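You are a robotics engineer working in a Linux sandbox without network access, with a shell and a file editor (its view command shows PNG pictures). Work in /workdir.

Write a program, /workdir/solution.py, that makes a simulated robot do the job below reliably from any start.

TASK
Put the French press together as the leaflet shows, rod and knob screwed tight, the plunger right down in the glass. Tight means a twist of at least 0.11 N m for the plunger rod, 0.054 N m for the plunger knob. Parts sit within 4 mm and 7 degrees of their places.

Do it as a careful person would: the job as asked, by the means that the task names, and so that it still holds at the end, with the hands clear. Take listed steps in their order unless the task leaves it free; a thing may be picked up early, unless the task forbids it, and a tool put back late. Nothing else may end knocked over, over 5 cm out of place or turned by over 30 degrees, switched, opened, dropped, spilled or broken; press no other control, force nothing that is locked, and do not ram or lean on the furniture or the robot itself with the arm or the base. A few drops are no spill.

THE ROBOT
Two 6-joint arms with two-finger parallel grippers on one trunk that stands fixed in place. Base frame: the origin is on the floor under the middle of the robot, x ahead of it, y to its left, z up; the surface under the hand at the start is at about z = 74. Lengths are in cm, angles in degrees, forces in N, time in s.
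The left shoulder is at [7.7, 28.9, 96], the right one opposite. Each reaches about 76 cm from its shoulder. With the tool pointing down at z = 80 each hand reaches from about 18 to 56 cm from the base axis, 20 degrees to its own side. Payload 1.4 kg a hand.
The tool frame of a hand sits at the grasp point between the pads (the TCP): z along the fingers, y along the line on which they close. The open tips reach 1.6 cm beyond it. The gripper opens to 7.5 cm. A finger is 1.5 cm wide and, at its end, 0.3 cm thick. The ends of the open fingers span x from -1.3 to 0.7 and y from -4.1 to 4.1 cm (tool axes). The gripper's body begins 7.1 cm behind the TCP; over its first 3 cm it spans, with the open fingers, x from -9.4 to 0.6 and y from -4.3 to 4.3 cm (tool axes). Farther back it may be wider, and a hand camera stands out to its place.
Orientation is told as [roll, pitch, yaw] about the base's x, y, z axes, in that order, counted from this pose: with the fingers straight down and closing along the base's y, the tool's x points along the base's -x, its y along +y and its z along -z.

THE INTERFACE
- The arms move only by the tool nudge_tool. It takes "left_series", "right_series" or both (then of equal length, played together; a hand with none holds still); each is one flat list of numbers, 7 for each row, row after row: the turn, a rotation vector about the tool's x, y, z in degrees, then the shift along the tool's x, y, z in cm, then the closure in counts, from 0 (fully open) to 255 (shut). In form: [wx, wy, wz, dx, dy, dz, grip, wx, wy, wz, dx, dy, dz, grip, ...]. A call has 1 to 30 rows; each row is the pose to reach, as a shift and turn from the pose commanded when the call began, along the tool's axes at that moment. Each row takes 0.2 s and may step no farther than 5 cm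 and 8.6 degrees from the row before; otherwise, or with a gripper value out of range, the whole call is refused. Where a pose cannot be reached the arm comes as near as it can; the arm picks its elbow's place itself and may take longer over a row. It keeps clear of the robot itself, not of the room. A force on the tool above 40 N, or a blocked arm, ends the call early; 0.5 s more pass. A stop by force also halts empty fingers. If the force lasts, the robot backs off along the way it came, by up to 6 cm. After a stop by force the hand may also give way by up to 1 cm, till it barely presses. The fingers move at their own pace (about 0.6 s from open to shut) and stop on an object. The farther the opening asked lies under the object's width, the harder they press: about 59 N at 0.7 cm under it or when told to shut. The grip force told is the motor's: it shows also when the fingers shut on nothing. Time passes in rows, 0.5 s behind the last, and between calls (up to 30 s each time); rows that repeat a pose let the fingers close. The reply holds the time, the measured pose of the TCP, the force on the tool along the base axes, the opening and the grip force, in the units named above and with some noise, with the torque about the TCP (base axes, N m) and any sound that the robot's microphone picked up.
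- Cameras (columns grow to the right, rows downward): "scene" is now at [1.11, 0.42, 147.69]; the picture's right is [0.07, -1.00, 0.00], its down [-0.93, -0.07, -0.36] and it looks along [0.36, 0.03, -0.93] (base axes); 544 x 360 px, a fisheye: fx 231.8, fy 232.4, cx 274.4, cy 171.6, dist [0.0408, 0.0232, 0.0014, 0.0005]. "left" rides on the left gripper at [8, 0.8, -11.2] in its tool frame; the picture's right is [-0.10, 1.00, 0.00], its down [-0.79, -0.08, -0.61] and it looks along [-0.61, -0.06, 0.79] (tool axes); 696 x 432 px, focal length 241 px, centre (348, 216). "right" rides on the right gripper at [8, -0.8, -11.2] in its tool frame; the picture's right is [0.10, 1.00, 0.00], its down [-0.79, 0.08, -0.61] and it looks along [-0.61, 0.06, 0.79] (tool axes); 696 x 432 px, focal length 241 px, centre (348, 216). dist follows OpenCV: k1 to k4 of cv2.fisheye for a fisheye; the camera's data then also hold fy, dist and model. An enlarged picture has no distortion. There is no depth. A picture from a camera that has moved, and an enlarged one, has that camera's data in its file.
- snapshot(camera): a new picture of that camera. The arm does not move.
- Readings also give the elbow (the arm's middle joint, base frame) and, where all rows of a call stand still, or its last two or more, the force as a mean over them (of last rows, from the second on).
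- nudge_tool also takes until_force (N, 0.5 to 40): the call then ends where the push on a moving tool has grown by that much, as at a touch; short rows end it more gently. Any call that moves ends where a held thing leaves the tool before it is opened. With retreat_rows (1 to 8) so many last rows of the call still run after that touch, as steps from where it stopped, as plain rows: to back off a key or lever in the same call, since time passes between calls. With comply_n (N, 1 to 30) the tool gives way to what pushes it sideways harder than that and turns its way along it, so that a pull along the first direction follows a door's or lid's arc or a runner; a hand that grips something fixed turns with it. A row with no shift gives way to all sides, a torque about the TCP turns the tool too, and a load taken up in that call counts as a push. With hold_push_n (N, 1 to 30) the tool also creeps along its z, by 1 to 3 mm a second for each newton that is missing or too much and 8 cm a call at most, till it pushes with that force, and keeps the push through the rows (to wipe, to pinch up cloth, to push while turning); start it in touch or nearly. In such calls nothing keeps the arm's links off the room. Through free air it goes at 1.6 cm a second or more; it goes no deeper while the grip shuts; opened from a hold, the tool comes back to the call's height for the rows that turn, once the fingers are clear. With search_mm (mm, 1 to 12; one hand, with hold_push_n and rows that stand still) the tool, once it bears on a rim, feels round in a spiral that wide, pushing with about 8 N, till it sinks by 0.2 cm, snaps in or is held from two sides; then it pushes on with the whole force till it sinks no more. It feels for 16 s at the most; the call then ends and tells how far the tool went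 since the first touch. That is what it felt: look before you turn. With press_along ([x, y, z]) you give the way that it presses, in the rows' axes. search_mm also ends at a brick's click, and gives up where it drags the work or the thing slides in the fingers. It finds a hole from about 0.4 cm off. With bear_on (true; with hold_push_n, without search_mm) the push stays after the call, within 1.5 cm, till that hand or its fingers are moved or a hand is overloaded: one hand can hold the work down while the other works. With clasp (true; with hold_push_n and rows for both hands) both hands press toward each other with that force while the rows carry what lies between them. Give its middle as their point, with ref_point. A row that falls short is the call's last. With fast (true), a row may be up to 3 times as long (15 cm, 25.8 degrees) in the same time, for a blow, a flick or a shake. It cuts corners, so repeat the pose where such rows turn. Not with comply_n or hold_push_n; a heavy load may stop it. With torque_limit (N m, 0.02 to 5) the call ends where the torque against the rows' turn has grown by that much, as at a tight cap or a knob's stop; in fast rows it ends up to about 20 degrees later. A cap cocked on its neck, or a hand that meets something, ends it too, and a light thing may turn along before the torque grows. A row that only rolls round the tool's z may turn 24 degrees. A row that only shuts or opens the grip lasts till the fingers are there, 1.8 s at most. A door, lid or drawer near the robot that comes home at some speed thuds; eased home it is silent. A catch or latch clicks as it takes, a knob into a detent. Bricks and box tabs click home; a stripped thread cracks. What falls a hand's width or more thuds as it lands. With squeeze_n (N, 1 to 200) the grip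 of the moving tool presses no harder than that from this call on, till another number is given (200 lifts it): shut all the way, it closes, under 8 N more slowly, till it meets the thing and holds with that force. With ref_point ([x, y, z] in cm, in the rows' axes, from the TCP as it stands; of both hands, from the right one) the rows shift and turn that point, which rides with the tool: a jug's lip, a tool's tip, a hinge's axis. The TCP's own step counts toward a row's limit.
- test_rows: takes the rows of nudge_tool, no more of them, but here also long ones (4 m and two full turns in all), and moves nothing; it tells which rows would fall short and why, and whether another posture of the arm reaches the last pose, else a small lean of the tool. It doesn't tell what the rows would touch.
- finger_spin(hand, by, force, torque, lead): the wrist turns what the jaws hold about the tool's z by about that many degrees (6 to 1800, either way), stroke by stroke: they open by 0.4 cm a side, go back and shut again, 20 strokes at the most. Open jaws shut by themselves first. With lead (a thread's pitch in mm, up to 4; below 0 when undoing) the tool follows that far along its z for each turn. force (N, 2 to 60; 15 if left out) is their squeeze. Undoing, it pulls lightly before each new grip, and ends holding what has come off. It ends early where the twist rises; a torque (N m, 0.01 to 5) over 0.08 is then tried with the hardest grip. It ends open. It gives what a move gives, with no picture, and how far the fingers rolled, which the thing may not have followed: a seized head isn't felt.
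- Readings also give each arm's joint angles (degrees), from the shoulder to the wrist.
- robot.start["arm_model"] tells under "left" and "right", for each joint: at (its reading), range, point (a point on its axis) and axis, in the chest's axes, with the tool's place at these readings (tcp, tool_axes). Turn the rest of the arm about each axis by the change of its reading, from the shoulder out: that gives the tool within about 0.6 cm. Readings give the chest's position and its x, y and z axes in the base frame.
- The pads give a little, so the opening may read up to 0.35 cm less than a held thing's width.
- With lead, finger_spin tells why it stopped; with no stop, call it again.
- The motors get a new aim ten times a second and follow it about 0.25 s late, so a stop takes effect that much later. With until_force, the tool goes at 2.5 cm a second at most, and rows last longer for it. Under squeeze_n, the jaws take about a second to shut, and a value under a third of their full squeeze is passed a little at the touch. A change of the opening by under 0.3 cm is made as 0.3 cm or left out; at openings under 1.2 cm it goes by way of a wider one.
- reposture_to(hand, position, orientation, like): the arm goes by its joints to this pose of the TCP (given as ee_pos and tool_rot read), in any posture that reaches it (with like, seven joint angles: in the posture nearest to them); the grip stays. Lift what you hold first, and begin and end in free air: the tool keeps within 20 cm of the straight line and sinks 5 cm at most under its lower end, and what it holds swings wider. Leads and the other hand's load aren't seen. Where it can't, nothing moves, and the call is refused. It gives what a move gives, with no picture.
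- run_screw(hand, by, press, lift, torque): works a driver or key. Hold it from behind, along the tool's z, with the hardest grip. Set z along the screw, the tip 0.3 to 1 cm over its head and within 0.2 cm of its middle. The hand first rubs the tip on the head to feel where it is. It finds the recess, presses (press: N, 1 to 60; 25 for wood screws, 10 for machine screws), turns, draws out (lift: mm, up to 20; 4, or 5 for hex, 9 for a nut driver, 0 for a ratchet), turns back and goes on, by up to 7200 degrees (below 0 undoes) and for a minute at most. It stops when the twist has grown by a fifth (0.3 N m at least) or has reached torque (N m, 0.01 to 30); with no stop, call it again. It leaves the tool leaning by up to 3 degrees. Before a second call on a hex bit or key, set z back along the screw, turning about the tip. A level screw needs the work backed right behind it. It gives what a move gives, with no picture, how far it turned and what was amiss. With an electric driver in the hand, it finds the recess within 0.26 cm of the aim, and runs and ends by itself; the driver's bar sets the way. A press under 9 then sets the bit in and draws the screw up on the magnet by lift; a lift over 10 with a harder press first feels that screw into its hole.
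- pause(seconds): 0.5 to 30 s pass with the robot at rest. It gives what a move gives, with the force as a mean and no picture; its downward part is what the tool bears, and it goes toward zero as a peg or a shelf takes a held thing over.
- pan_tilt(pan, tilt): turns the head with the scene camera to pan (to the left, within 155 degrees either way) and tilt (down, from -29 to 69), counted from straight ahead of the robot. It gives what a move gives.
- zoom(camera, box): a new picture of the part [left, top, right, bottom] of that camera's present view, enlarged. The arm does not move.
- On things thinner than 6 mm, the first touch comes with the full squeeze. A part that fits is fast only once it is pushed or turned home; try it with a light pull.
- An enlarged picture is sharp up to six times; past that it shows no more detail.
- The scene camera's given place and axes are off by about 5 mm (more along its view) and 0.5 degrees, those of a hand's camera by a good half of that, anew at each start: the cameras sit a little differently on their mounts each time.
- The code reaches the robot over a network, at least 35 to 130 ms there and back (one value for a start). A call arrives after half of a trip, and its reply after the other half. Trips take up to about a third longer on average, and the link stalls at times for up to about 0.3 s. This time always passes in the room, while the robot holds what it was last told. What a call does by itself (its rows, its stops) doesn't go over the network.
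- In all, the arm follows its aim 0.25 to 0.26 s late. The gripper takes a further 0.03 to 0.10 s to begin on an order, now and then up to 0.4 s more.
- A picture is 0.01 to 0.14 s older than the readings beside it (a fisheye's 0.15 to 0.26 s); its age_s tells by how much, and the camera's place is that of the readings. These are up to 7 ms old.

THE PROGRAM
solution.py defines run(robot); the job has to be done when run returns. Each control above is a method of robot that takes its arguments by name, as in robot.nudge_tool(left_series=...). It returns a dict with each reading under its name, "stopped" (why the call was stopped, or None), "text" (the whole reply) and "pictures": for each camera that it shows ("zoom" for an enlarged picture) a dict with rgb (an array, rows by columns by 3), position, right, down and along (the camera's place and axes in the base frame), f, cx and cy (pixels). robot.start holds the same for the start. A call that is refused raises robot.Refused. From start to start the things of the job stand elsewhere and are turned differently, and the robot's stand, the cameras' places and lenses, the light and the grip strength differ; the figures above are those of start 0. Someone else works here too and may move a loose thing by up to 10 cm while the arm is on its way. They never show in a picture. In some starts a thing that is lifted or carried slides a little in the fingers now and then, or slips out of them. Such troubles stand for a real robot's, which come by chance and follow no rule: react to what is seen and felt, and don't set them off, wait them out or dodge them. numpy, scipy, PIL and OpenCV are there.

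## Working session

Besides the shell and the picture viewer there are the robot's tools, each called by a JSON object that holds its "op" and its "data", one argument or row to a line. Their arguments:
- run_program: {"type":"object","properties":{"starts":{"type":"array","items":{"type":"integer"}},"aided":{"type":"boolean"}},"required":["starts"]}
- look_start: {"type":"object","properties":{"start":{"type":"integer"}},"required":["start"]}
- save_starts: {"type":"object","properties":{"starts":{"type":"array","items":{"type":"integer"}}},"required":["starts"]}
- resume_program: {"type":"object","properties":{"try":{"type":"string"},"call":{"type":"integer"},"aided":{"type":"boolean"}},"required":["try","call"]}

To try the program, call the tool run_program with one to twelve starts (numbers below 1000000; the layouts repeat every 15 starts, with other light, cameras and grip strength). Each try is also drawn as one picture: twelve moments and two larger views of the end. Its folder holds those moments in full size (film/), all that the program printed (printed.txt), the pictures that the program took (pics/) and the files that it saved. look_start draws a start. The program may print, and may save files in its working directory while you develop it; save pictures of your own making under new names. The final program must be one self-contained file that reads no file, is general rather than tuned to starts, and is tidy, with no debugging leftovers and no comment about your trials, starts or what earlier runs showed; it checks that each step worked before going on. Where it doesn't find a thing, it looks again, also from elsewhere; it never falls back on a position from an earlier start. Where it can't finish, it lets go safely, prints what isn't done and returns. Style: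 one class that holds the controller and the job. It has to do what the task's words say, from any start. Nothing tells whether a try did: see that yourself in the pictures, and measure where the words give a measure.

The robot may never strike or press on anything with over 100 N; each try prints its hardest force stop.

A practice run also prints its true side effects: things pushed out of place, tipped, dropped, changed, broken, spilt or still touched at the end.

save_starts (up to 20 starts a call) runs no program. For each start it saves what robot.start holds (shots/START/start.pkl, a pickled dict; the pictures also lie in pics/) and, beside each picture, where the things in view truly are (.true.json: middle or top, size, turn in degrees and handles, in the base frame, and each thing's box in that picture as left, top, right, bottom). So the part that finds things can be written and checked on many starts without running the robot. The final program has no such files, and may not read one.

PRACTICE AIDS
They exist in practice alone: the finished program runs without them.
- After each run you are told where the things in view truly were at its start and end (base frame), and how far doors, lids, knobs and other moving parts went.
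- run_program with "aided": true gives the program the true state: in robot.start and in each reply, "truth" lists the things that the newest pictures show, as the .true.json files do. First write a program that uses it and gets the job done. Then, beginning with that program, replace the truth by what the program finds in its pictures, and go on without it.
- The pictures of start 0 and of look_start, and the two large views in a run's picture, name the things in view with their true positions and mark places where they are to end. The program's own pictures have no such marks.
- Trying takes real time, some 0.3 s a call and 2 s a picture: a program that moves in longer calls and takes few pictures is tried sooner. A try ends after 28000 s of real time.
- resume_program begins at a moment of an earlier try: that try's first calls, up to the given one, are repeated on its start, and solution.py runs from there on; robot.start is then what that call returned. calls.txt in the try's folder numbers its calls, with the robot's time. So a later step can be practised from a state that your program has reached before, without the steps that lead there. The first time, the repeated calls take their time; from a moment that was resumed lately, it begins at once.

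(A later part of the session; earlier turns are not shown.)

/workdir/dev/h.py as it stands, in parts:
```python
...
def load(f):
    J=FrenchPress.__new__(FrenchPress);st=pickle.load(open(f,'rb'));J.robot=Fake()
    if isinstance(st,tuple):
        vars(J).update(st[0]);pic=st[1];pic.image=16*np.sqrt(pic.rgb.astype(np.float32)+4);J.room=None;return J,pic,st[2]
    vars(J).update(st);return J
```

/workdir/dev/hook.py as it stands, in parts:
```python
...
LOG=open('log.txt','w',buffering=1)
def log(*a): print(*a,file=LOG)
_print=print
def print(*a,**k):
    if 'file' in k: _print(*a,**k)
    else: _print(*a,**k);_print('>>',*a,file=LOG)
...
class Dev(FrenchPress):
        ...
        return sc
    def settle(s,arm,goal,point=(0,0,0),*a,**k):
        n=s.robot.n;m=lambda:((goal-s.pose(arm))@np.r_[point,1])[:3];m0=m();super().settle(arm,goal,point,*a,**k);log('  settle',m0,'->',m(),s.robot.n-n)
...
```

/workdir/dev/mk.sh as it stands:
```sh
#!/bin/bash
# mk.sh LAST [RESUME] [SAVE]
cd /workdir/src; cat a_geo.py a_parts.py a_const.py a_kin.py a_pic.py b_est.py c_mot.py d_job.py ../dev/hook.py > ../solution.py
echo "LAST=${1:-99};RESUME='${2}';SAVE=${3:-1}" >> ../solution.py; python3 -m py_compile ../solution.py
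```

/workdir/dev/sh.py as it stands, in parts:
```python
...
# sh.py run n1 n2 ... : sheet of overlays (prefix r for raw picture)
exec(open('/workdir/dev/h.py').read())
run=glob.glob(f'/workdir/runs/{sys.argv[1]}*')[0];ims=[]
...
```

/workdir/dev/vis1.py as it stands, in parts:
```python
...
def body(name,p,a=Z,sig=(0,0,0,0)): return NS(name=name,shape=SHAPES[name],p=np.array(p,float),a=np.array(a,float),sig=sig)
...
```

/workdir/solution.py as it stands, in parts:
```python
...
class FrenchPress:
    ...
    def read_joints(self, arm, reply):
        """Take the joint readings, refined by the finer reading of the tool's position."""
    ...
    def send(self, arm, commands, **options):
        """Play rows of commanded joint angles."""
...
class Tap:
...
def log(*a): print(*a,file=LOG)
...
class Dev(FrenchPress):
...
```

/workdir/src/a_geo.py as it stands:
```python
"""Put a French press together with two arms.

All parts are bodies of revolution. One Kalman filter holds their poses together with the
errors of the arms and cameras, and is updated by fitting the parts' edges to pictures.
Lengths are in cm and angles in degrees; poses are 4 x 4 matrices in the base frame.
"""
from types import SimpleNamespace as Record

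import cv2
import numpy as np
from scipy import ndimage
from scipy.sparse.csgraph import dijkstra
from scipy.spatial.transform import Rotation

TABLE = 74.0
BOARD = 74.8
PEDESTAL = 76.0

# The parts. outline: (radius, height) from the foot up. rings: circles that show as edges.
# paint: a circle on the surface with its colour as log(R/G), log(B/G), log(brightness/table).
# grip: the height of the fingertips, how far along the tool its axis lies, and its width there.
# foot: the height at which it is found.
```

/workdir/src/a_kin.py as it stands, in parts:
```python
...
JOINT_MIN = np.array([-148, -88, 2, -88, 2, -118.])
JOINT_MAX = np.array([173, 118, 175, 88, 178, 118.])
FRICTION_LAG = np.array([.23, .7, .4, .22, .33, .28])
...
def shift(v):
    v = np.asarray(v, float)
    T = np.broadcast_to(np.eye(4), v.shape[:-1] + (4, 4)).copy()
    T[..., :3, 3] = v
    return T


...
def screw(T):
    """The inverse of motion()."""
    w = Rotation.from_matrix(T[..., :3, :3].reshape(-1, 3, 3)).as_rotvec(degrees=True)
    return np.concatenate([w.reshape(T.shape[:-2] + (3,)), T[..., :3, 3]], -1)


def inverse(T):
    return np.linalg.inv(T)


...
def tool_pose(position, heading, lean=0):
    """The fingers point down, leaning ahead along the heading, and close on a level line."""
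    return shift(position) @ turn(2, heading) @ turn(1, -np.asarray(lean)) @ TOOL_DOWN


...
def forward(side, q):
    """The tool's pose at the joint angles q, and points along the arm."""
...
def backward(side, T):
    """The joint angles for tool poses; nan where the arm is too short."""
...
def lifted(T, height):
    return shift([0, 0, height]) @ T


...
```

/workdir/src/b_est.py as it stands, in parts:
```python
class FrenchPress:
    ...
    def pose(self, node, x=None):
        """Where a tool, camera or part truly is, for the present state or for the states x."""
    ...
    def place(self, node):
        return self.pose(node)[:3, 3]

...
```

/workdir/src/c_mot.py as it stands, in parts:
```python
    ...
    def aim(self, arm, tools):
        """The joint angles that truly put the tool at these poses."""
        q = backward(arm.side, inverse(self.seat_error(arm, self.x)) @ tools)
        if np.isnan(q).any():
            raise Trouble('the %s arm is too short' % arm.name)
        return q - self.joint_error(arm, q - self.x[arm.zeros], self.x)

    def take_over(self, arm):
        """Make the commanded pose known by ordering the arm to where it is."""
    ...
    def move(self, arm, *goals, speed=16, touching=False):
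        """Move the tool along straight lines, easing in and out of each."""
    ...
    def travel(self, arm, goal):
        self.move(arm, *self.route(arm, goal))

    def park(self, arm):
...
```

View /tmp/a.png

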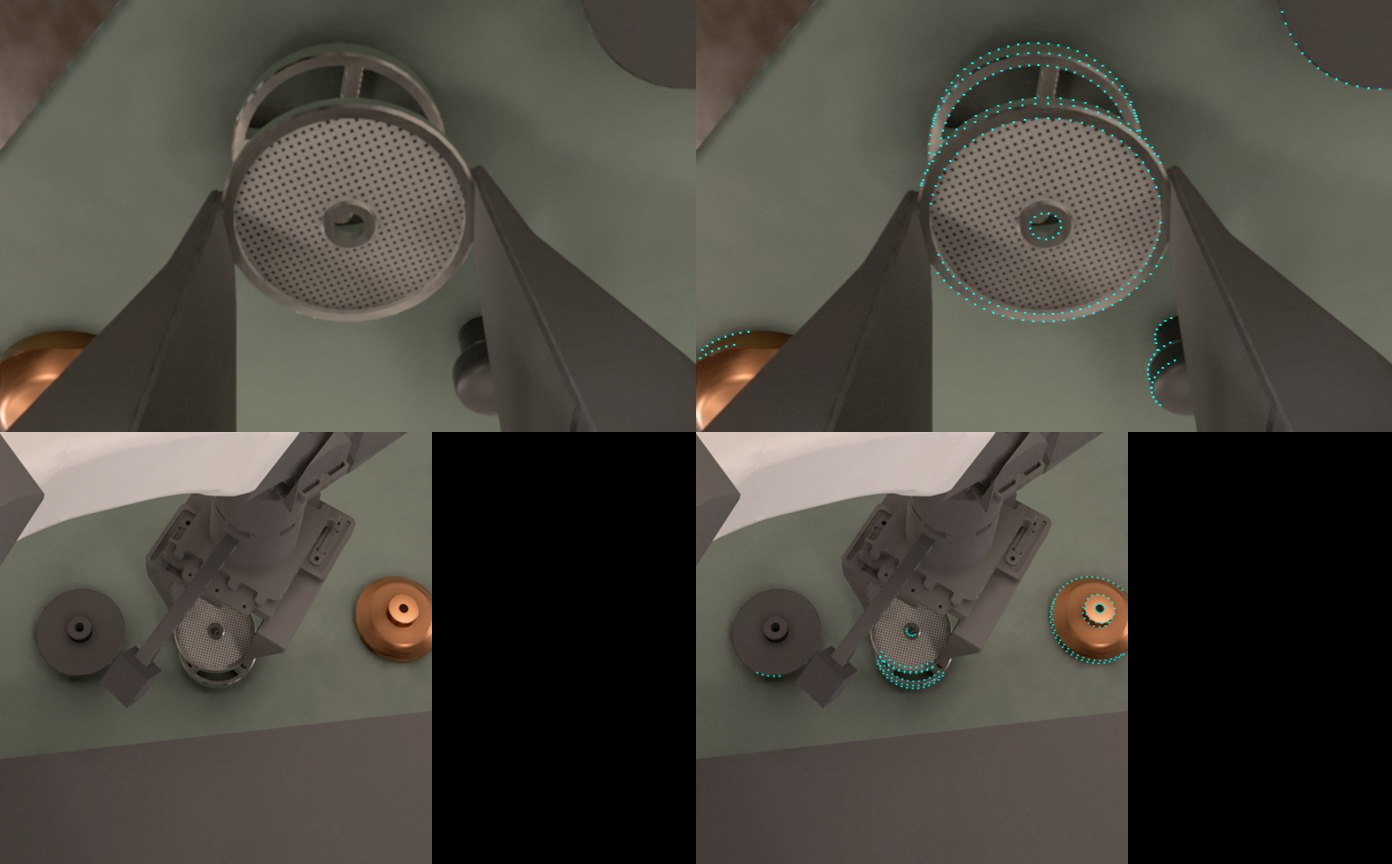

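```bash
cd /workdir && cat > dev/mkx.sh <<'E'
#!/bin/bash
# mkx.sh experiment.py RESUME
cd /workdir; dev/mk.sh 99 "$2" ${3:-1}; cat >> solution.py <<'X'
def resume(robot):
    robot=Tap(robot);J=Dev.__new__(Dev);J.robot=robot;vars(J).update(pickle.load(open(RESUME,'rb')));robot.n=J.calls;return J
X
cat $1 >> solution.py; python3 -m py_compile solution.py
E
chmod +x dev/mkx.sh
cat > dev/x1.py <<'E'
def run(robot):
    J=resume(robot);a=J.right;out=[]
    for j in (3,4,0,1,2):
        base=a.command.copy();q0=a.q.copy();top={3:1.1,4:1.3,0:1.,1:2.4,2:1.6}[j];st=top/10
        seq=list(np.arange(1,11)*st)+list(top-np.arange(1,15)*st)+[0]
        r=[]
        for d in seq:
            c=base.copy();c[j]+=d;J.send(a,np.array([c,c]));r.append(np.r_[d,a.q-q0])
        r=np.array(r);log('joint',j,'lag0',base-q0);log(r[:,0]);log(r[:,1+j]);log('others',abs(np.delete(r[:,1:],j,1)).max(0))
    for k in range(3):
        o=J.robot.pause(seconds=3);J.read_joints(a,o);log(a.command-a.q)
E
dev/mkx.sh dev/x1.py /workdir/runs/015_start0/s02.pkl
```

```text
(no output)
```

{"op": "resume_program", "data": {
  "try": "runs/015_start0",
  "call": 50
}}

```text
start 0: the program ran to its end; ended at 237 s after 128 calls; force stops 0; side effects: none; picture: runs/016_start0/film.png
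truly, at the start (base frame, cm): press frame middle [45.4, -16.9, 78.4], turned -138.0 degrees; glass beaker middle [62.4, -31.6, 80.1], turned 131.0 degrees; cross plate middle [56.6, -0.8, 75.8], turned 88.0 degrees; silver mesh middle [49.7, 19.9, 76.2], turned -79.0 degrees; red spacer middle [51.4, 11.0, 76.2], turned -79.0 degrees; gold mesh middle [40.9, 18.1, 76.2], turned -79.0 degrees; spiral plate middle [42.6, 9.3, 76.3], turned -79.0 degrees; splash guard middle [27.0, 4.1, 75.2], turned 120.0 degrees; copper lid middle [25.8, -19.7, 75.3], turned -129.0 degrees; guide bush middle [54.9, -9.7, 74.4], turned -10.0 degrees; plunger rod middle [57.0, 16.7, 83.1], turned -169.0 degrees; plunger knob middle [33.6, -7.2, 75.5], turned 25.0 degrees; drying board middle [48.6, 15.1, 75.3], turned -79.0 degrees; press leaflet middle [73.5, 6.4, 87.3], turned -87.0 degrees
truly, at the end (base frame, cm): press frame middle [45.4, -16.9, 78.4], turned -138.0 degrees; glass beaker middle [62.4, -31.6, 80.1], turned 131.0 degrees; cross plate middle [25.0, -5.9, 75.8], turned 127.0 degrees; silver mesh middle [49.7, 19.9, 76.2], turned -79.0 degrees; red spacer middle [51.4, 11.0, 76.2], turned -79.0 degrees; gold mesh middle [40.9, 18.1, 76.2], turned -79.0 degrees; spiral plate middle [42.6, 9.3, 76.3], turned -79.0 degrees; splash guard middle [27.0, 4.1, 75.2], turned 120.0 degrees; copper lid middle [25.8, -19.7, 75.3], turned -129.0 degrees; guide bush middle [54.9, -9.7, 74.4], turned -10.0 degrees; plunger rod middle [57.0, 16.7, 83.1], turned -169.0 degrees; plunger knob middle [33.6, -7.2, 75.5], turned 25.0 degrees; drying board middle [48.6, 15.1, 75.3], turned -79.0 degrees
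```

```bash
cd /workdir && cat runs/016*/log.txt
```

```text
joint 3 lag0 [-0.18  3.95  3.04 -7.66 -0.1  -0.21]
[ 0.11  0.22  0.33  0.44  0.55  0.66  0.77  0.88  0.99  1.1   0.99  0.88  0.77  0.66  0.55  0.44  0.33  0.22  0.11  0.   -0.11 -0.22 -0.33 -0.44  0.  ]
[ 0.01  0.01  0.39  0.39  0.39  0.7   0.7   0.7   0.71  0.71  0.71  0.91  0.9   0.9   0.72  0.73  0.73  0.72  0.61  0.61 -0.01 -0.01 -0.01 -0.2  -0.1 ]
others [0.11 0.34 0.13 0.1  0.1 ]
joint 4 lag0 [-0.21  4.28  3.16 -7.56 -0.09 -0.11]
[ 0.13  0.26  0.39  0.52  0.65  0.78  0.91  1.04  1.17  1.3   1.17  1.04  0.91  0.78  0.65  0.52  0.39  0.26  0.13  0.   -0.13 -0.26 -0.39 -0.52  0.  ]
[ 0.01  0.    0.11  0.11  0.4   0.4   0.41  0.7   0.92  0.92  0.92  1.01  1.01  0.73  0.73  0.73  0.73  0.71  0.71  0.31  0.31  0.31 -0.17 -0.18 -0.1 ]
others [0.13 0.07 0.08 0.31 0.1 ]
joint 0 lag0 [-0.11  4.27  3.15 -7.57  0.01 -0.21]
[ 0.1  0.2  0.3  0.4  0.5  0.6  0.7  0.8  0.9  1.   0.9  0.8  0.7  0.6  0.5  0.4  0.3  0.2  0.1  0.  -0.1 -0.2 -0.3 -0.4  0. ]
[ 0.01 -0.    0.27  0.27  0.25  0.26  0.47  0.67  0.86  0.89  0.88  0.88  0.77  0.61  0.53  0.52  0.52  0.56  0.36  0.21 -0.02 -0.23 -0.3  -0.25 -0.06]
others [0.1  0.11 0.2  0.09 0.3 ]
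joint 1 lag0 [-0.05  4.34  3.24 -7.75  0.08 -0.1 ]
[ 0.24  0.48  0.72  0.96  1.2   1.44  1.68  1.92  2.16  2.4   2.16  1.92  1.68  1.44  1.2   0.96  0.72  0.48  0.24  0.   -0.24 -0.48 -0.72 -0.96  0.  ]
[ 0.    0.07  0.06  0.58  0.58  0.89  1.06  1.08  1.58  1.59  1.59  1.58  1.58  1.59  1.59  1.48  1.46  1.15  0.96  0.57  0.58  0.29  0.08 -0.14 -0.12]
others [0.15 0.43 0.21 0.38 0.11]
joint 2 lag0 [-0.07  4.46  3.32 -7.78 -0.11 -0.1 ]
[ 0.16  0.32  0.48  0.64  0.8   0.96  1.12  1.28  1.44  1.6   1.44  1.28  1.12  0.96  0.8   0.64  0.48  0.32  0.16  0.   -0.16 -0.32 -0.48 -0.64  0.  ]
[ 0.02  0.21  0.29  0.4   0.5   1.08  1.17  1.25  1.66  1.68  1.68  1.67  1.66  1.58  1.46  1.06  1.06  0.96  0.86  0.81  0.48 -0.14 -0.31 -0.33 -0.05]
others [0.21 0.1  0.41 0.12 0.1 ]
[-0.27  4.4   3.36 -7.57 -0.11 -0.2 ]
[-0.27  4.4   3.36 -7.57 -0.11 -0.2 ]
[-0.27  4.4   3.35 -7.58 -0.11 -0.2 ]
```

```bash
cd /workdir && cat > dev/x1.py <<'E'
def run(robot):
    J=resume(robot);a=J.right
    J.take_over(a);log(J.robot.last['text']);log(a.command-a.q)
    J.move(a,lifted(J.pose(a),3));log(J.robot.last['text']);log(a.command-a.q)
    base=a.command.copy();q0=a.q.copy()
    def go(d,n=2):
        J.send(a,np.array([base+d]*n));log(np.array(d)*1.,'|',np.array(J.robot.last['right_joint angles'])[[0,1,3,4,5,6]]-q0,np.array(J.robot.last['right_ee_pos']),a.force)
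    for k in range(8): go(np.zeros(6))
    for k in range(1,12): go(np.array([0,0,0,.1*k,0,0]))
    for k in range(4):
        go(np.array([0,0,0,-2,0,0]));go(np.zeros(6))
    for k in range(4):
        go(-2*np.ones(6));go(np.zeros(6))
E
dev/mkx.sh dev/x1.py /workdir/runs/015_start0/s02.pkl
```

```text
(no output)
```

{"op": "resume_program", "data": {
  "try": "runs/015_start0",
  "call": 50
}}

```text
start 0: the program ran to its end; ended at 141 s after 37 calls; force stops 0; side effects: none; picture: runs/017_start0/film.png
truly, at the start (base frame, cm): press frame middle [45.4, -16.9, 78.4], turned -138.0 degrees; glass beaker middle [62.4, -31.6, 80.1], turned 131.0 degrees; cross plate middle [56.6, -0.8, 75.8], turned 88.0 degrees; silver mesh middle [49.7, 19.9, 76.2], turned -79.0 degrees; red spacer middle [51.4, 11.0, 76.2], turned -79.0 degrees; gold mesh middle [40.9, 18.1, 76.2], turned -79.0 degrees; spiral plate middle [42.6, 9.3, 76.3], turned -79.0 degrees; splash guard middle [27.0, 4.1, 75.2], turned 120.0 degrees; copper lid middle [25.8, -19.7, 75.3], turned -129.0 degrees; guide bush middle [54.9, -9.7, 74.4], turned -10.0 degrees; plunger rod middle [57.0, 16.7, 83.1], turned -169.0 degrees; plunger knob middle [33.6, -7.2, 75.5], turned 25.0 degrees; drying board middle [48.6, 15.1, 75.3], turned -79.0 degrees; press leaflet middle [73.5, 6.4, 87.3], turned -87.0 degrees
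truly, at the end (base frame, cm): press frame middle [45.4, -16.9, 78.4], turned -138.0 degrees; glass beaker middle [62.4, -31.6, 80.1], turned 131.0 degrees; cross plate middle [25.0, -5.9, 75.8], turned 127.0 degrees; silver mesh middle [49.7, 19.9, 76.2], turned -79.0 degrees; red spacer middle [51.4, 11.0, 76.2], turned -79.0 degrees; gold mesh middle [40.9, 18.1, 76.2], turned -79.0 degrees; spiral plate middle [42.6, 9.3, 76.3], turned -79.0 degrees; splash guard middle [27.0, 4.1, 75.2], turned 120.0 degrees; copper lid middle [25.8, -19.7, 75.3], turned -129.0 degrees; guide bush middle [54.9, -9.7, 74.4], turned -10.0 degrees; plunger rod middle [57.0, 16.7, 83.1], turned -169.0 degrees; plunger knob middle [33.6, -7.2, 75.5], turned 25.0 degrees; drying board middle [48.6, 15.1, 75.3], turned -79.0 degrees
```

```bash
cd /workdir && cat runs/017*/log.txt
```

```text
clock: 104.5
left_ee_pos: [22.29, 29.03, 97.93]
left_tool_rot: [1.3, -5.2, 7.8]
left_contact_force: [0.2, -1.6, 0.0]
left_wrist_torque: [0.01, -0.02, 0.03]
left_grip_width: 7.5
left_grip_force: 0.0
left_joint angles: [2.9, -19.1, 0.0, 119.9, 74.3, 92.3, 10.7]
left_elbow: [-0.61, 30.31, 121.0]
right_ee_pos: [24.96, -5.14, 86.44]
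right_tool_rot: [-1.7, -24.8, 51.9]
right_contact_force: [1.0, 0.9, -0.1]
right_wrist_torque: [0.02, -0.02, 0.03]
right_grip_width: 2.31
right_grip_force: 0.0
right_joint angles: [53.8, 2.5, 0.0, 130.4, 22.3, 92.5, 1.7]
right_elbow: [7.91, -27.41, 122.38]
chest position: [0.0, 0.02, 96.0]
chest axes: [[1.0, 0.0, 0.0], [0.0, 1.0, 0.0], [0.0, 0.0, 1.0]]
head pan, tilt: [-6.1, 57.9]
[-0.08  0.01 -0.01 -0.01 -0.01 -0.1 ]
clock: 106.0
left_ee_pos: [22.29, 29.03, 97.93]
left_tool_rot: [1.3, -5.2, 7.9]
left_contact_force: [0.0, -0.9, 0.0]
left_wrist_torque: [0.01, 0.0, -0.01]
left_grip_width: 7.5
left_grip_force: 0.2
left_joint angles: [2.9, -19.1, 0.0, 119.9, 74.3, 92.3, 10.7]
left_elbow: [-0.61, 30.31, 121.0]
right_ee_pos: [24.97, -5.2, 89.44]
right_tool_rot: [-1.7, -24.9, 51.9]
right_contact_force: [-0.8, 0.6, -1.1]
right_wrist_torque: [0.0, -0.03, 0.02]
right_grip_width: 2.31
right_grip_force: 0.0
right_joint angles: [53.7, -0.7, 0.0, 126.0, 29.8, 92.4, 1.6]
right_elbow: [6.99, -28.57, 122.4]
right joints allow a turn about the tool's z of: [120.0, -120.0]
chest position: [0.0, 0.02, 96.0]
chest axes: [[1.0, 0.0, 0.0], [0.0, 1.0, 0.0], [0.0, 0.0, 1.0]]
head pan, tilt: [-6.1, 57.9]
[-0.16 -0.6  -0.46  0.21  0.08 -0.22]
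[0. 0. 0. 0. 0. 0.] | [ 0.03 -0.03 -0.05 -0.02 -0.01  0.  ] [24.98 -5.2  89.45] [ 0.3 -0.3 -0.4]
[0. 0. 0. 0. 0. 0.] | [ 0.03 -0.03 -0.05 -0.02 -0.01  0.  ] [24.98 -5.19 89.46] [-0.3  0.1 -1.1]
[0. 0. 0. 0. 0. 0.] | [ 0.03 -0.03 -0.05 -0.02 -0.01  0.  ] [24.99 -5.19 89.46] [-0.5  0.2 -0.7]
[0. 0. 0. 0. 0. 0.] | [ 0.03 -0.03 -0.05 -0.02 -0.01  0.  ] [24.99 -5.18 89.47] [-0.2  0.2 -1.1]
[0. 0. 0. 0. 0. 0.] | [ 0.03 -0.03 -0.05 -0.02 -0.01  0.  ] [24.99 -5.18 89.48] [ 0.6 -0.2 -1.7]
[0. 0. 0. 0. 0. 0.] | [ 0.03 -0.03 -0.05 -0.02 -0.01  0.  ] [25.   -5.17 89.49] [-0.1 -0.2 -1.2]
[0. 0. 0. 0. 0. 0.] | [ 0.03 -0.03 -0.05 -0.02 -0.01  0.  ] [24.99 -5.16 89.52] [ 0.4  0.  -1.4]
[0. 0. 0. 0. 0. 0.] | [ 0.03 -0.03 -0.15 -0.02 -0.01  0.  ] [25.   -5.15 89.52] [ 0.1  0.  -0.6]
[0.  0.  0.  0.1 0.  0. ] | [ 0.03 -0.03 -0.15 -0.02 -0.01  0.  ] [25.   -5.15 89.53] [-0.5 -0.4 -0.5]
[0.  0.  0.  0.2 0.  0. ] | [-0.07 -0.03 -0.15 -0.02 -0.01 -0.1 ] [25.04 -5.18 89.54] [ 0.4 -0.1 -0.5]
[0.  0.  0.  0.3 0.  0. ] | [-0.07 -0.13 -0.15  0.08 -0.01  0.  ] [25.05 -5.16 89.6 ] [-0.1  0.4 -0.1]
[0.  0.  0.  0.4 0.  0. ] | [ 0.03 -0.13 -0.25  0.58 -0.01  0.  ] [24.93 -5.25 89.62] [-0.3 -0.5 -0.6]
[0.  0.  0.  0.5 0.  0. ] | [-0.07 -0.13 -0.25  0.58 -0.01 -0.1 ] [24.97 -5.28 89.63] [-0.6 -0.4 -0.9]
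[0.  0.  0.  0.6 0.  0. ] | [-0.07 -0.13 -0.25  0.58 -0.01 -0.1 ] [24.98 -5.27 89.63] [-0.6  0.2  0. ]
[0.  0.  0.  0.7 0.  0. ] | [-0.07 -0.23 -0.25  0.58 -0.01 -0.1 ] [24.98 -5.28 89.64] [ 1.   0.  -0.5]
[0.  0.  0.  0.8 0.  0. ] | [-0.17 -0.23 -0.25  0.98 -0.01 -0.1 ] [24.92 -5.4  89.63] [-0.5  0.3 -0.7]
[0.  0.  0.  0.9 0.  0. ] | [-0.17 -0.33 -0.25  0.98 -0.01 -0.1 ] [24.91 -5.39 89.64] [-1.  -0.3  0.8]
[0. 0. 0. 1. 0. 0.] | [-0.17 -0.33 -0.25  0.98 -0.01 -0.1 ] [24.91 -5.38 89.64] [-0.1 -0.6 -1.1]
[0.  0.  0.  1.1 0.  0. ] | [-0.07 -0.33 -0.25  0.98 -0.01 -0.1 ] [24.9  -5.37 89.65] [0.7 0.  0.4]
[ 0.  0.  0. -2.  0.  0.] | [ 0.03 -0.33 -0.35 -1.62  0.09 -0.1 ] [25.51 -4.49 90.  ] [ 1.3 -0.2  0.1]
[0. 0. 0. 0. 0. 0.] | [-0.07 -0.43 -0.35  0.18 -0.01 -0.1 ] [25.09 -5.07 89.85] [ 0.  -0.9 -0.8]
[ 0.  0.  0. -2.  0.  0.] | [-0.17 -0.43 -0.35 -1.52 -0.11 -0.2 ] [25.5  -4.55 90.03] [-0.2  0.2 -1.1]
[0. 0. 0. 0. 0. 0.] | [ 0.03 -0.43 -0.35 -0.12 -0.11 -0.2 ] [25.14 -4.92 89.9 ] [-0.8  0.4  0. ]
[ 0.  0.  0. -2.  0.  0.] | [-0.07 -0.43 -0.35 -1.32  0.09 -0.2 ] [25.47 -4.55 90.04] [ 0.3  0.1 -0.1]
[0. 0. 0. 0. 0. 0.] | [-0.07 -0.53 -0.35  0.18 -0.01 -0.1 ] [25.11 -5.07 89.89] [0.9 0.5 0.1]
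[ 0.  0.  0. -2.  0.  0.] | [-0.07 -0.53 -0.35 -1.02  0.09 -0.2 ] [25.44 -4.67 90.04] [ 0.   1.  -0.6]
[0. 0. 0. 0. 0. 0.] | [-0.17 -0.53 -0.35  0.18 -0.01 -0.2 ] [25.16 -5.1  89.9 ] [-0.1  0.4 -0.1]
[-2. -2. -2. -2. -2. -2.] | [-2.07 -2.33 -2.05 -1.22 -1.81 -2.1 ] [26.69 -4.22 91.92] [-0.5  0.8 -0.7]
[0. 0. 0. 0. 0. 0.] | [-0.67 -1.33 -1.35  0.48 -0.41 -0.5 ] [25.6  -4.83 90.75] [ 0.6 -0.7  0.9]
[-2. -2. -2. -2. -2. -2.] | [-2.17 -1.93 -2.65 -1.02 -1.81 -1.9 ] [26.88 -4.06 92.05] [-0.2  1.1 -1.1]
[0. 0. 0. 0. 0. 0.] | [-0.37 -0.83 -1.65  0.48 -0.21 -0.5 ] [25.61 -4.64 90.68] [0.2 0.8 0. ]
[-2. -2. -2. -2. -2. -2.] | [-1.97 -2.03 -2.35 -0.72 -1.61 -2.  ] [26.65 -4.22 91.85] [-0.3 -0.5 -0.3]
[0. 0. 0. 0. 0. 0.] | [-0.17 -1.33 -1.35  0.78 -0.21 -0.1 ] [25.36 -4.73 90.8 ] [ 0.  -0.4 -0.3]
[-2. -2. -2. -2. -2. -2.] | [-1.97 -1.93 -2.75 -0.92 -1.71 -2.  ] [26.81 -4.03 92.09] [ 0.   1.3 -0.7]
[0. 0. 0. 0. 0. 0.] | [ 0.03 -1.13 -1.35  0.38  0.09  0.  ] [25.4  -4.58 90.72] [ 0.7 -0.4  0.4]
```

```bash
cd /workdir && python3 - <<'E'
p='dev/hook.py';s=open(p).read()
s=s.replace("    def settle(s,","""    def send(s,arm,commands,**k):
        q=arm.q.copy()
        try: super().send(arm,commands,**k)
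        finally:
            x=[l for l in s.robot.last['text'].splitlines() if not l.startswith(('clock','left_','right_','chest','head','left joints','right joints'))]
            print('c%d %s n%d'%(s.robot.n,arm.name[0],len(commands)),'dq',arm.q-q,'lag',commands[-1]-arm.q,'F',arm.force,'z %.2f'%s.place(arm)[2],*x,file=SEND)
            if x: log('  c%d'%s.robot.n,*x)
    def settle(s,""",1)
s=s.replace("def log(*a)","SEND=open('send.txt','w',buffering=1)\ndef log(*a)")
open(p,'w').write(s)
E
dev/mk.sh 2
```

```text
(no output)
```

{"op": "run_program", "data": {
  "starts": [0]
}}

```text
start 0: the program ran to its end; ended at 164 s after 85 calls; force stops 0; side effects: none; picture: runs/018_start0/film.png
truly, at the start (base frame, cm): press frame middle [45.4, -16.9, 78.4], turned -138.0 degrees; glass beaker middle [62.4, -31.6, 80.1], turned 131.0 degrees; cross plate middle [56.6, -0.8, 75.8], turned 88.0 degrees; silver mesh middle [49.7, 19.9, 76.2], turned -79.0 degrees; red spacer middle [51.4, 11.0, 76.2], turned -79.0 degrees; gold mesh middle [40.9, 18.1, 76.2], turned -79.0 degrees; spiral plate middle [42.6, 9.3, 76.3], turned -79.0 degrees; splash guard middle [27.0, 4.1, 75.2], turned 120.0 degrees; copper lid middle [25.8, -19.7, 75.3], turned -129.0 degrees; guide bush middle [54.9, -9.7, 74.4], turned -10.0 degrees; plunger rod middle [57.0, 16.7, 83.1], turned -169.0 degrees; plunger knob middle [33.6, -7.2, 75.5], turned 25.0 degrees; drying board middle [48.6, 15.1, 75.3], turned -79.0 degrees; press leaflet middle [73.5, 6.4, 87.3], turned -87.0 degrees
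truly, at the end (base frame, cm): press frame middle [45.4, -16.9, 78.4], turned -138.0 degrees; glass beaker middle [62.4, -31.6, 80.1], turned 131.0 degrees; cross plate middle [24.8, -5.1, 75.8], turned 111.0 degrees; silver mesh middle [24.8, -5.1, 75.0], turned 99.0 degrees; red spacer middle [51.5, 11.0, 76.2], turned -79.0 degrees; splash guard middle [27.0, 4.1, 75.2], turned 120.0 degrees; copper lid middle [25.8, -19.7, 75.3], turned -129.0 degrees; plunger rod middle [57.0, 16.6, 83.1], turned -169.0 degrees; plunger knob middle [33.6, -7.2, 75.5], turned 25.0 degrees; price sign middle [28.0, -57.0, 77.0], turned -86.0 degrees; drying board middle [48.7, 15.0, 75.3], turned -79.0 degrees; slate middle [44.0, -56.0, 74.7], turned -90.0 degrees
short [-0.18  0.25 -0.05] [0.  0.8 1. ]
```

```bash
cd /workdir && cat runs/018*/send.txt | sed 's/  */ /g'
```

```text
c4 l n18 dq [-30.02 -33.28 35.34 -1.1 0.21 -30.1 ] lag [-0.43 -0.32 0.28 0.12 -0.28 -0.28] F [0.8 0. 0.1] z 98.07
c6 r n28 dq [-83.68 -6.7 7.93 -0.88 1.09 -23.6 ] lag [-0.1 0.01 -0.31 0.03 0.03 0.08] F [-0.6 1.8 -0.4] z 97.74
c13 l n17 dq [ 30.19 30.07 -29.61 -0.26 -1.99 20.79] lag [ 0.35 0.85 -0.82 0.28 -0.23 0. ] F [-1.4 1.2 -1.3] z 97.74
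c15 l n12 dq [ -2.3 -16.9 15.97 -4.63 3.3 -40.6 ] lag [-0.3 -0.41 0.11 -0.06 0.22 -0.23] F [ 0.9 -0.6 0.4] z 99.14
c17 l n23 dq [ 22.67 22.92 -25.57 -0.49 13.81 102.9 ] lag [ 0.26 0.91 -1.06 0.74 0.57 0.44] F [-0.6 1.6 -1.5] z 97.72
c19 l n25 dq [-50.37 -40.52 41.99 1.61 -13.21 -75.1 ] lag [-0.47 0.04 0.16 0.35 -0.39 -0.67] F [ 0.7 -0.5 0.2] z 98.31
c21 r n32 dq [ 91.1 14.68 -17.43 2.59 -2.6 21.2 ] lag [ 0.27 0.48 -0.4 0.14 0.01 -0.21] F [-1. -1.1 -0.6] z 98.25
c23 r n15 dq [ -4.09 -13.67 13.78 -2.54 0.69 -54.5 ] lag [-0.13 -0.57 0.25 0.11 -0.24 -0.47] F [ 1.4 1.6 -0.4] z 99.10
c25 r n23 dq [ 22.69 23.51 -27.49 1.5 13.81 101.6 ] lag [ 0.22 0.33 -0.39 0.24 0.47 0.21] F [ 0.1 -0.6 -0.4] z 97.68
c28 r n40 dq [-110.52 -26.18 32.33 -2.89 -12.79 -75.11] lag [-0.1 0.34 -0.46 -0.05 0.19 -0.01] F [-0.4 1.2 -0.7] z 98.00
c29 r n2 dq [-0.26 -0.03 -0.04 0. -0.03 -0.29] lag [ 0.16 0.37 -0.42 -0.05 0.22 0.28] F [-0.2 2. -0.6] z 98.02
c31 r n60 dq [ 90.65 72. -74.61 -21.62 5.23 14.49] lag [ 0.13 0.64 -0.21 0.16 -0.41 -0.38] F [-2.9 -2.4 -0.1] z 82.04
c33 r n6 dq [-0.71 0.85 6.59 -6.18 -0.2 -0.7 ] lag [-0.18 0.75 -0.42 0.01 -0.21 -0.32] F [ 0.9 0.3 -0.2] z 78.20
c35 r n4 dq [ 0.41 0.66 0.94 -2.29 0.2 0.3 ] lag [ 0.23 0.69 0.09 -0.4 0.29 0.08] F [-2.3 -1.2 0.1] z 77.27
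c36 r n2 dq [-0.03 0.08 0.49 -0.6 0.01 -0. ] lag [ 0.26 0.79 -0.4 0.2 0.44 0.09] F [-0.7 -0.8 -0.6] z 76.99
c37 r n2 dq [ 0.19 -0.25 -0.5 0.18 0.37 0.01] lag [ 0.07 -0.61 0.1 0.1 0.21 0.08] F [ 3.5 2.5 -1.5] z 77.49
c38 r n2 dq [ 0.04 0.16 0.51 0.43 0.12 -0.01] lag [ 0.03 0.98 -0.41 0.08 0.43 0.08] F [-0.9 -1. 0.8] z 76.90
c39 r n2 dq [ 0.04 0.02 -0. -0.52 0.59 0.3 ] lag [-0.01 0.96 -0.41 -0.3 0.21 -0.22] F [-1.8 -1.9 0.9] z 77.07
c40 r n2 dq [-0.02 0.07 0.08 -0.61 0.21 -0. ] lag [ 0.01 0.88 -0.49 0.3 0. -0.22] F [-0.2 -0.2 1. ] z 77.01
c41 r n5 dq [ 0.01 -0.96 -4.87 6.02 0.1 0. ] lag [-0. -0.83 -0.2 -0.23 -0.09 -0.22] F [-0.5 -0.2 -1.8] z 79.97
c43 r n34 dq [ 23.12 -59.02 103.29 -44.91 -3.41 -7. ] lag [ 0.15 0.68 0.13 -0.4 0.12 0.19] F [ 0.6 -0.3 0.2] z 79.83
c45 r n6 dq [ 0.05 -0. 0.01 0.01 0.02 -0.01] lag [-1. 5.83 0.69 -5.99 -1.26 -0.54] F [0.9 0.6 0.2] z 79.91 right hand out of reach, approached as far as the arm can: row 2 (row 2: the arm would meet the robot's body; short by 0.9 cm and 1.0 degrees)
c46 r n14 dq [-0.09 -0.62 0.28 1.19 -0.2 0.1 ] lag [ -0.91 9.87 1.55 -11.12 -1.06 -0.64] F [ 0.7 -0.7 0.9] z 79.99 right hand out of reach, approached as far as the arm can: row 7 (row 7: the arm would meet the robot's body; short by 0.5 cm and 0.0 degrees)
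c47 r n2 dq [ 0.02 -0.01 0.26 -0.43 0.09 0. ] lag [ -0.93 9.88 1.29 -10.69 -1.15 -0.65] F [ 0.1 -0.4 0.4] z 79.88
c48 r n6 dq [ -0.03 -11.48 -8.97 20.51 0.11 0.3 ] lag [ -1.24 5.4 4.23 -10.27 -1.41 -0.99] F [-0.3 0.6 -1.1] z 87.68
c51 r n36 dq [-116.37 -0.98 -29.57 55.91 -5.32 -9.8 ] lag [ 1.89 2.04 7.8 -9.13 0.88 2.15] F [ 0.2 2.1 -1.6] z 100.54
c52 l n2 dq [-0.1 -0.18 0.32 0.08 0. 0. ] lag [-0.36 0.22 -0.16 0.27 -0.39 -0.67] F [-0.4 0.9 0.2] z 98.23
c53 l n30 dq [ 4.51 60.91 -33.11 -27.11 -0.61 86.4 ] lag [ 0.18 0.57 -0.33 -0.07 0.47 0.29] F [-1.8 -0.1 0.8] z 81.19
c55 l n5 dq [ 0.91 2.97 0.37 -3.11 0.19 1.3 ] lag [ 0.11 0.68 0.56 -0.82 0.28 0.26] F [-0.1 0.4 1. ] z 78.83
c57 l n5 dq [-0.64 1.99 1.09 -3.5 -0.39 0. ] lag [-0.1 0.63 0.03 -0.28 -0.04 0.26] F [-0.4 0.2 0.2] z 77.02
c58 l n2 dq [ 0.01 -0.11 -0.13 0.17 -0.2 0.1 ] lag [-0.11 -1.05 0.16 -0.51 -0.37 0.16] F [-1.3 -0.5 -0.5] z 77.16
c59 l n2 dq [ 0.07 -0.26 -0.01 -0.04 -0.09 0.09] lag [-0.18 -1.01 0.17 -0.55 -0.62 0.07] F [ 0.3 0.3 -0.7] z 77.27
c60 l n2 dq [-0.05 -0.22 0.05 -0.23 -0.02 0.11] lag [-0.12 -0.78 0.12 -0.32 -0.6 -0.04] F [-0.1 0.5 0.4] z 77.40
c61 l n6 dq [-0.01 -3.5 -1.81 4.69 0.01 -0.1 ] lag [-0.11 -0.74 -0.76 0.28 -0.6 0.06] F [ 0.1 0.4 -0.8] z 80.60
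c64 l n61 dq [ 60.4 -1.19 -3.69 6.2 -1.2 -120.71] lag [ 0.14 0.56 -0.41 -0.28 -0.04 -0.3 ] F [-0.6 1.4 -0.3] z 82.47
c66 l n6 dq [-0.28 1.27 2.38 -3.6 1.19 -0.2 ] lag [-0.38 1.09 -0.02 -0.14 0.5 -0.14] F [ 0.3 0.3 -0.3] z 80.75
c69 l n4 dq [-0.19 1.42 0.52 -1.6 -0.01 -0.1 ] lag [-0.19 0.9 0.25 -0.57 0.5 -0.04] F [ 0.4 0.4 -0.5] z 79.56
c72 l n2 dq [-0.04 0.31 0.02 -0.08 -0.68 -0. ] lag [-0.15 0.59 0.23 -0.72 -0.17 -0.04] F [ 0. -0.3 0.1] z 79.29
c73 l n2 dq [-0.07 -0.1 -0.09 -0.19 -0.11 0. ] lag [-0.07 -0.91 0.32 -0.66 -0.18 -0.04] F [ 0.8 -0.8 -0.9] z 79.37
c74 l n2 dq [ 0.08 -0.32 -0.02 -0.01 0.01 -0. ] lag [-0.15 -0.96 0.34 -0.05 -0.36 -0.04] F [ 1.1 -1.5 -0.7] z 79.52
c75 l n2 dq [ 0.01 0. 0.01 0.11 -0. 0. ] lag [-0.16 -0.96 0.33 -0. -0.52 -0.04] F [ 0.5 -0.4 0.3] z 79.51
c76 l n4 dq [ 0.21 0.11 0.32 -0.99 -0.3 0.1 ] lag [ 0.14 0.74 0.23 -0.06 -0.22 0.47] F [ 0.4 0.1 -0.3] z 79.26
c77 l n2 dq [0.02 0.15 0.55 0.18 0.09 0.3 ] lag [ 0.12 0.87 -0.32 0.58 0.25 0.17] F [-0.6 1. 0.8] z 79.07
c78 l n2 dq [-0.02 -0.06 -0.09 -0.31 0.11 -0. ] lag [ 0.14 -0.8 -0.24 0.04 0.35 0.17] F [-0.1 -1.4 -1.4] z 79.12
c79 l n2 dq [ 0. -0.48 0.08 -0.22 0.1 -0. ] lag [ 0.14 -0.54 -0.32 0.22 0.35 0.18] F [ 1. -1.3 -0.5] z 79.36
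c80 l n2 dq [-0.07 0.23 0.07 0.45 -0.01 0.01] lag [ 0.21 0.97 -0.39 0.35 0.36 0.17] F [-0.7 0.7 0.5] z 79.18
c81 l n2 dq [ 0.14 0.26 -0.05 -0.72 0.13 0.09] lag [ 0.08 0.71 -0.34 0.28 0.24 0.08] F [-0.1 0.1 -0.2] z 79.06
c82 l n12 dq [ 0.14 2.89 1.08 -3.11 -0.01 0.2 ] lag [ 0.03 0.74 0.35 -0.47 0.25 0.3 ] F [0. 0.8 1. ] z 76.63
c83 l n2 dq [-0.02 -0.06 0.32 -0.4 0.01 0.3 ] lag [ 0.06 0.8 0.03 -0.08 0.25 0. ] F [0.5 0.4 0.3] z 76.55
c84 l n7 dq [-0.59 -5.74 -4.31 10.91 0.1 -0.2 ] lag [-0.17 -1.02 -0.23 0.03 0.15 -0.12] F [-0.7 0.4 -0.5] z 82.43
```

```bash
cd /workdir && cat > dev/x1.py <<'E'
def run(robot):
    J=resume(robot);a=J.left;rng=np.random.default_rng(1)
    J.take_over(J.right);J.park(J.right)
    base=tool_pose([33,3,86],-40,0);J.travel(a,base)
    for name,amp,n,rep in (('none',0,2,1),('a1.6',1.6,8,1),('a2.5',2.5,12,1),('a4',4,16,1),('r1.6',1.6,6,2),('r2.2',2.2,10,2)):
        L=[];E=[]
        for k in range(10):
            goal=shift(rng.uniform(-1,1,3)*[.7,.7,1.5])@base;q=J.aim(a,goal)
            w=np.repeat(np.linspace(1,.25,n)*(-1)**np.arange(n),rep)[:,None]*amp*FRICTION_LAG*[1,1,-1,1,1,1]
            J.send(a,np.vstack([(q+a.command)/2,q,q+w,q,q]));L.append(a.command-a.q);E.append(forward(1,a.q)[0][:3,3]-forward(1,q)[0][:3,3])
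        log(name,'mean',np.mean(L,0),'sd',np.std(L,0),'| pos',np.mean(E,0),np.std(E,0))
    o=J.robot.test_rows(left_series=[0,0,0,10,0,0,0,0,0,0,20,0,0,0,0,0,0,30,0,0,0]);log(o.keys(),o['text'])
E
dev/mkx.sh dev/x1.py /workdir/runs/015_start0/s02.pkl
```

```text
(no output)
```

{"op": "resume_program", "data": {
  "try": "runs/015_start0",
  "call": 50
}}

```text
start 0: the program ran to its end; ended at 339 s after 65 calls; force stops 0; side effects: none; picture: runs/019_start0/film.png
truly, at the start (base frame, cm): press frame middle [45.4, -16.9, 78.4], turned -138.0 degrees; glass beaker middle [62.4, -31.6, 80.1], turned 131.0 degrees; cross plate middle [56.6, -0.8, 75.8], turned 88.0 degrees; silver mesh middle [49.7, 19.9, 76.2], turned -79.0 degrees; red spacer middle [51.4, 11.0, 76.2], turned -79.0 degrees; gold mesh middle [40.9, 18.1, 76.2], turned -79.0 degrees; spiral plate middle [42.6, 9.3, 76.3], turned -79.0 degrees; splash guard middle [27.0, 4.1, 75.2], turned 120.0 degrees; copper lid middle [25.8, -19.7, 75.3], turned -129.0 degrees; guide bush middle [54.9, -9.7, 74.4], turned -10.0 degrees; plunger rod middle [57.0, 16.7, 83.1], turned -169.0 degrees; plunger knob middle [33.6, -7.2, 75.5], turned 25.0 degrees; drying board middle [48.6, 15.1, 75.3], turned -79.0 degrees; press leaflet middle [73.5, 6.4, 87.3], turned -87.0 degrees
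truly, at the end (base frame, cm): press frame middle [45.4, -16.9, 78.4], turned -138.0 degrees; glass beaker middle [62.4, -31.6, 80.1], turned 131.0 degrees; cross plate middle [25.0, -5.9, 75.8], turned 127.0 degrees; silver mesh middle [49.7, 19.9, 76.2], turned -79.0 degrees; red spacer middle [51.4, 11.0, 76.2], turned -79.0 degrees; gold mesh middle [40.9, 18.1, 76.2], turned -79.0 degrees; spiral plate middle [42.6, 9.3, 76.3], turned -79.0 degrees; splash guard middle [27.0, 4.1, 75.2], turned 120.0 degrees; copper lid middle [25.8, -19.7, 75.3], turned -129.0 degrees; guide bush middle [54.9, -9.7, 74.4], turned -10.0 degrees; plunger rod middle [57.0, 16.7, 83.1], turned -169.0 degrees; plunger knob middle [33.6, -7.2, 75.5], turned 25.0 degrees; drying board middle [48.6, 15.1, 75.3], turned -79.0 degrees; price sign middle [28.0, -57.0, 77.0], turned -86.0 degrees; press leaflet middle [73.5, 6.4, 87.3], turned -87.0 degrees; slate middle [44.0, -56.0, 74.7], turned -90.0 degrees
```

```bash
cd /workdir && cat runs/019*/log.txt
```

```text
  route r 1 [ 18. -49.  98.] 0.0s
  route l 1 [33.  3. 86.] 0.0s
none mean [ 0.05 -0.14 -0.25  0.12  0.05 -0.03] sd [0.19 0.65 0.41 0.29 0.02 0.18] | pos [-0.06  0.09 -0.19] [0.14 0.14 0.38]
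a1.6 mean [ 0.01 -0.19 -0.04 -0.05  0.04  0.01] sd [0.05 0.11 0.16 0.17 0.09 0.11] | pos [-0.05  0.05 -0.13] [0.02 0.04 0.08]
a2.5 mean [-0.04  0.08 -0.17 -0.05  0.07 -0.08] sd [0.07 0.17 0.4  0.29 0.08 0.15] | pos [-0.11  0.04 -0.02] [0.07 0.09 0.12]
a4 mean [ 0.    0.02 -0.31  0.09  0.05  0.05] sd [0.05 0.2  0.31 0.19 0.09 0.11] | pos [-0.1   0.09 -0.11] [0.07 0.06 0.11]
r1.6 mean [-0.03 -0.12 -0.16  0.07  0.04  0.04] sd [0.11 0.21 0.18 0.17 0.09 0.13] | pos [-0.08  0.04 -0.14] [0.09 0.07 0.12]
r2.2 mean [-0.05 -0.03 -0.2   0.1   0.05 -0.06] sd [0.07 0.17 0.12 0.14 0.05 0.13] | pos [-0.09  0.02 -0.1 ] [0.06 0.07 0.09]
dict_keys(['stopped', 'text', 'left hand would fall short', 'pictures']) left hand would fall short: row 2, 3 (row 2: the arm would meet the robot's body; short by 4.5 cm and 0.0 degrees; no clear posture reaches the last pose from here)
```

```bash
cd /workdir && cat > dev/x1.py <<'E'
def run(robot):
    J=resume(robot);a=J.left;rng=np.random.default_rng(1)
    J.take_over(J.right);J.park(J.right)
    base=tool_pose([36,15,98],-20,10);J.travel(a,base);out=[]
    T0=forward(1,a.command)[0]
    while len(out)<900:
        T=tool_pose([rng.uniform(12,42),rng.uniform(-30,45),rng.uniform(75,112) if rng.random()<.5 else rng.uniform(75,85)],rng.uniform(-170,100),rng.uniform(-20,80));q=backward(1,T)
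        if not((q>JOINT_MIN+2)&(q<JOINT_MAX-2)).all(): continue
        o=J.robot.test_rows(left_series=list(map(float,screw(inverse(T0)@T)))+[0]);out.append((T,q,o['text']))
    pickle.dump(out,open('body.pkl','wb'))
E
dev/mkx.sh dev/x1.py /workdir/runs/015_start0/s02.pkl
```

```text
(no output)
```

{"op": "resume_program", "data": {
  "try": "runs/015_start0",
  "call": 50
}}

```text
start 0: the program ran to its end; ended at 180 s after 904 calls; force stops 0; side effects: none; picture: runs/020_start0/film.png
truly, at the start (base frame, cm): press frame middle [45.4, -16.9, 78.4], turned -138.0 degrees; glass beaker middle [62.4, -31.6, 80.1], turned 131.0 degrees; cross plate middle [56.6, -0.8, 75.8], turned 88.0 degrees; silver mesh middle [49.7, 19.9, 76.2], turned -79.0 degrees; red spacer middle [51.4, 11.0, 76.2], turned -79.0 degrees; gold mesh middle [40.9, 18.1, 76.2], turned -79.0 degrees; spiral plate middle [42.6, 9.3, 76.3], turned -79.0 degrees; splash guard middle [27.0, 4.1, 75.2], turned 120.0 degrees; copper lid middle [25.8, -19.7, 75.3], turned -129.0 degrees; guide bush middle [54.9, -9.7, 74.4], turned -10.0 degrees; plunger rod middle [57.0, 16.7, 83.1], turned -169.0 degrees; plunger knob middle [33.6, -7.2, 75.5], turned 25.0 degrees; drying board middle [48.6, 15.1, 75.3], turned -79.0 degrees; press leaflet middle [73.5, 6.4, 87.3], turned -87.0 degrees
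truly, at the end (base frame, cm): press frame middle [45.4, -16.9, 78.4], turned -138.0 degrees; glass beaker middle [62.4, -31.6, 80.1], turned 131.0 degrees; cross plate middle [25.0, -5.9, 75.8], turned 127.0 degrees; silver mesh middle [49.7, 19.9, 76.2], turned -79.0 degrees; red spacer middle [51.4, 11.0, 76.2], turned -79.0 degrees; gold mesh middle [40.9, 18.1, 76.2], turned -79.0 degrees; spiral plate middle [42.6, 9.3, 76.3], turned -79.0 degrees; splash guard middle [27.0, 4.1, 75.2], turned 120.0 degrees; copper lid middle [25.8, -19.7, 75.3], turned -129.0 degrees; guide bush middle [54.9, -9.7, 74.4], turned -10.0 degrees; plunger rod middle [57.0, 16.7, 83.1], turned -169.0 degrees; plunger knob middle [33.6, -7.2, 75.5], turned 25.0 degrees; drying board middle [48.6, 15.1, 75.3], turned -79.0 degrees; price sign middle [28.0, -57.0, 77.0], turned -86.0 degrees; press leaflet middle [73.5, 6.4, 87.3], turned -87.0 degrees; slate middle [44.0, -56.0, 74.7], turned -90.0 degrees
```

```bash
cd /workdir && cat > dev/v2.py <<'E'
exec(open('/workdir/dev/h.py').read())
import re,collections
D=pickle.load(open(glob.glob('runs/020*/body.pkl')[0],'rb'))
print(collections.Counter(re.sub(r'[\d.]+','N',t) for _,_,t in D).most_common(12))
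E
python3 dev/v2.py
```

```text
[('every row is in reach', 607), ("left hand would fall short: row N (row N: the arm would meet the robot's body; short by N cm and N degrees; no clear posture reaches the last pose from here)", 149), ("left hand would fall short: row N (row N: the arm would meet the robot's body; short by N cm and N degrees; no clear posture reaches the last pose from here; it does with the tool turned by [-N, N, -N] degrees about the base axes)", 37), ('left hand would fall short: row N (row N: the arm would meet the other arm; short by N cm and N degrees; no clear posture reaches the last pose from here)', 23), ('left hand would fall short: row N (row N: the arm would meet the other arm; short by N cm and N degrees; no clear posture reaches the last pose from here; it does with the tool turned by [-N, N, -N] degrees about the base axes)', 21), ("left hand would fall short: row N (row N: the arm would meet the robot's body; short by N cm and N degrees; no clear posture reaches the last pose from here; it does with the tool turned by [-N, N, N] degrees about the base axes)", 16), ("left hand would fall short: row N (row N: the arm would meet the robot's body; short by N cm and N degrees; no clear posture reaches the last pose from here; it does with the tool turned by [N, N, -N] degrees about the base axes)", 11), ('left hand would fall short: row N (row N: the arm would meet the other arm; short by N cm and N degrees; no clear posture reaches the last pose from here; it does with the tool turned by [-N, -N, N] degrees about the base axes)', 10), ("left hand would fall short: row N (row N: the arm would meet the robot's body; short by N cm and N degrees; no clear posture reaches the last pose from here; it does with the tool turned by [N, N, N] degrees about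 the base axes)", 8), ('left hand would fall short: row N (row N: the arm would meet the other arm; short by N cm and N degrees; no clear posture reaches the last pose from here; it does with the tool turned by [-N, -N, -N] degrees about the base axes)', 6), ('left hand would fall short: row N (row N: the arm would meet the other arm; short by N cm and N degrees; no clear posture reaches the last pose from here; it does with the tool turned by [N, -N, N] degrees about the base axes)', 3), ("left hand would fall short: row N (row N: the arm would meet the robot's body; short by N cm and N degrees; no clear posture reaches the last pose from here; it does with the tool turned by [-N, -N, -N] degrees about the base axes)", 3)]
```

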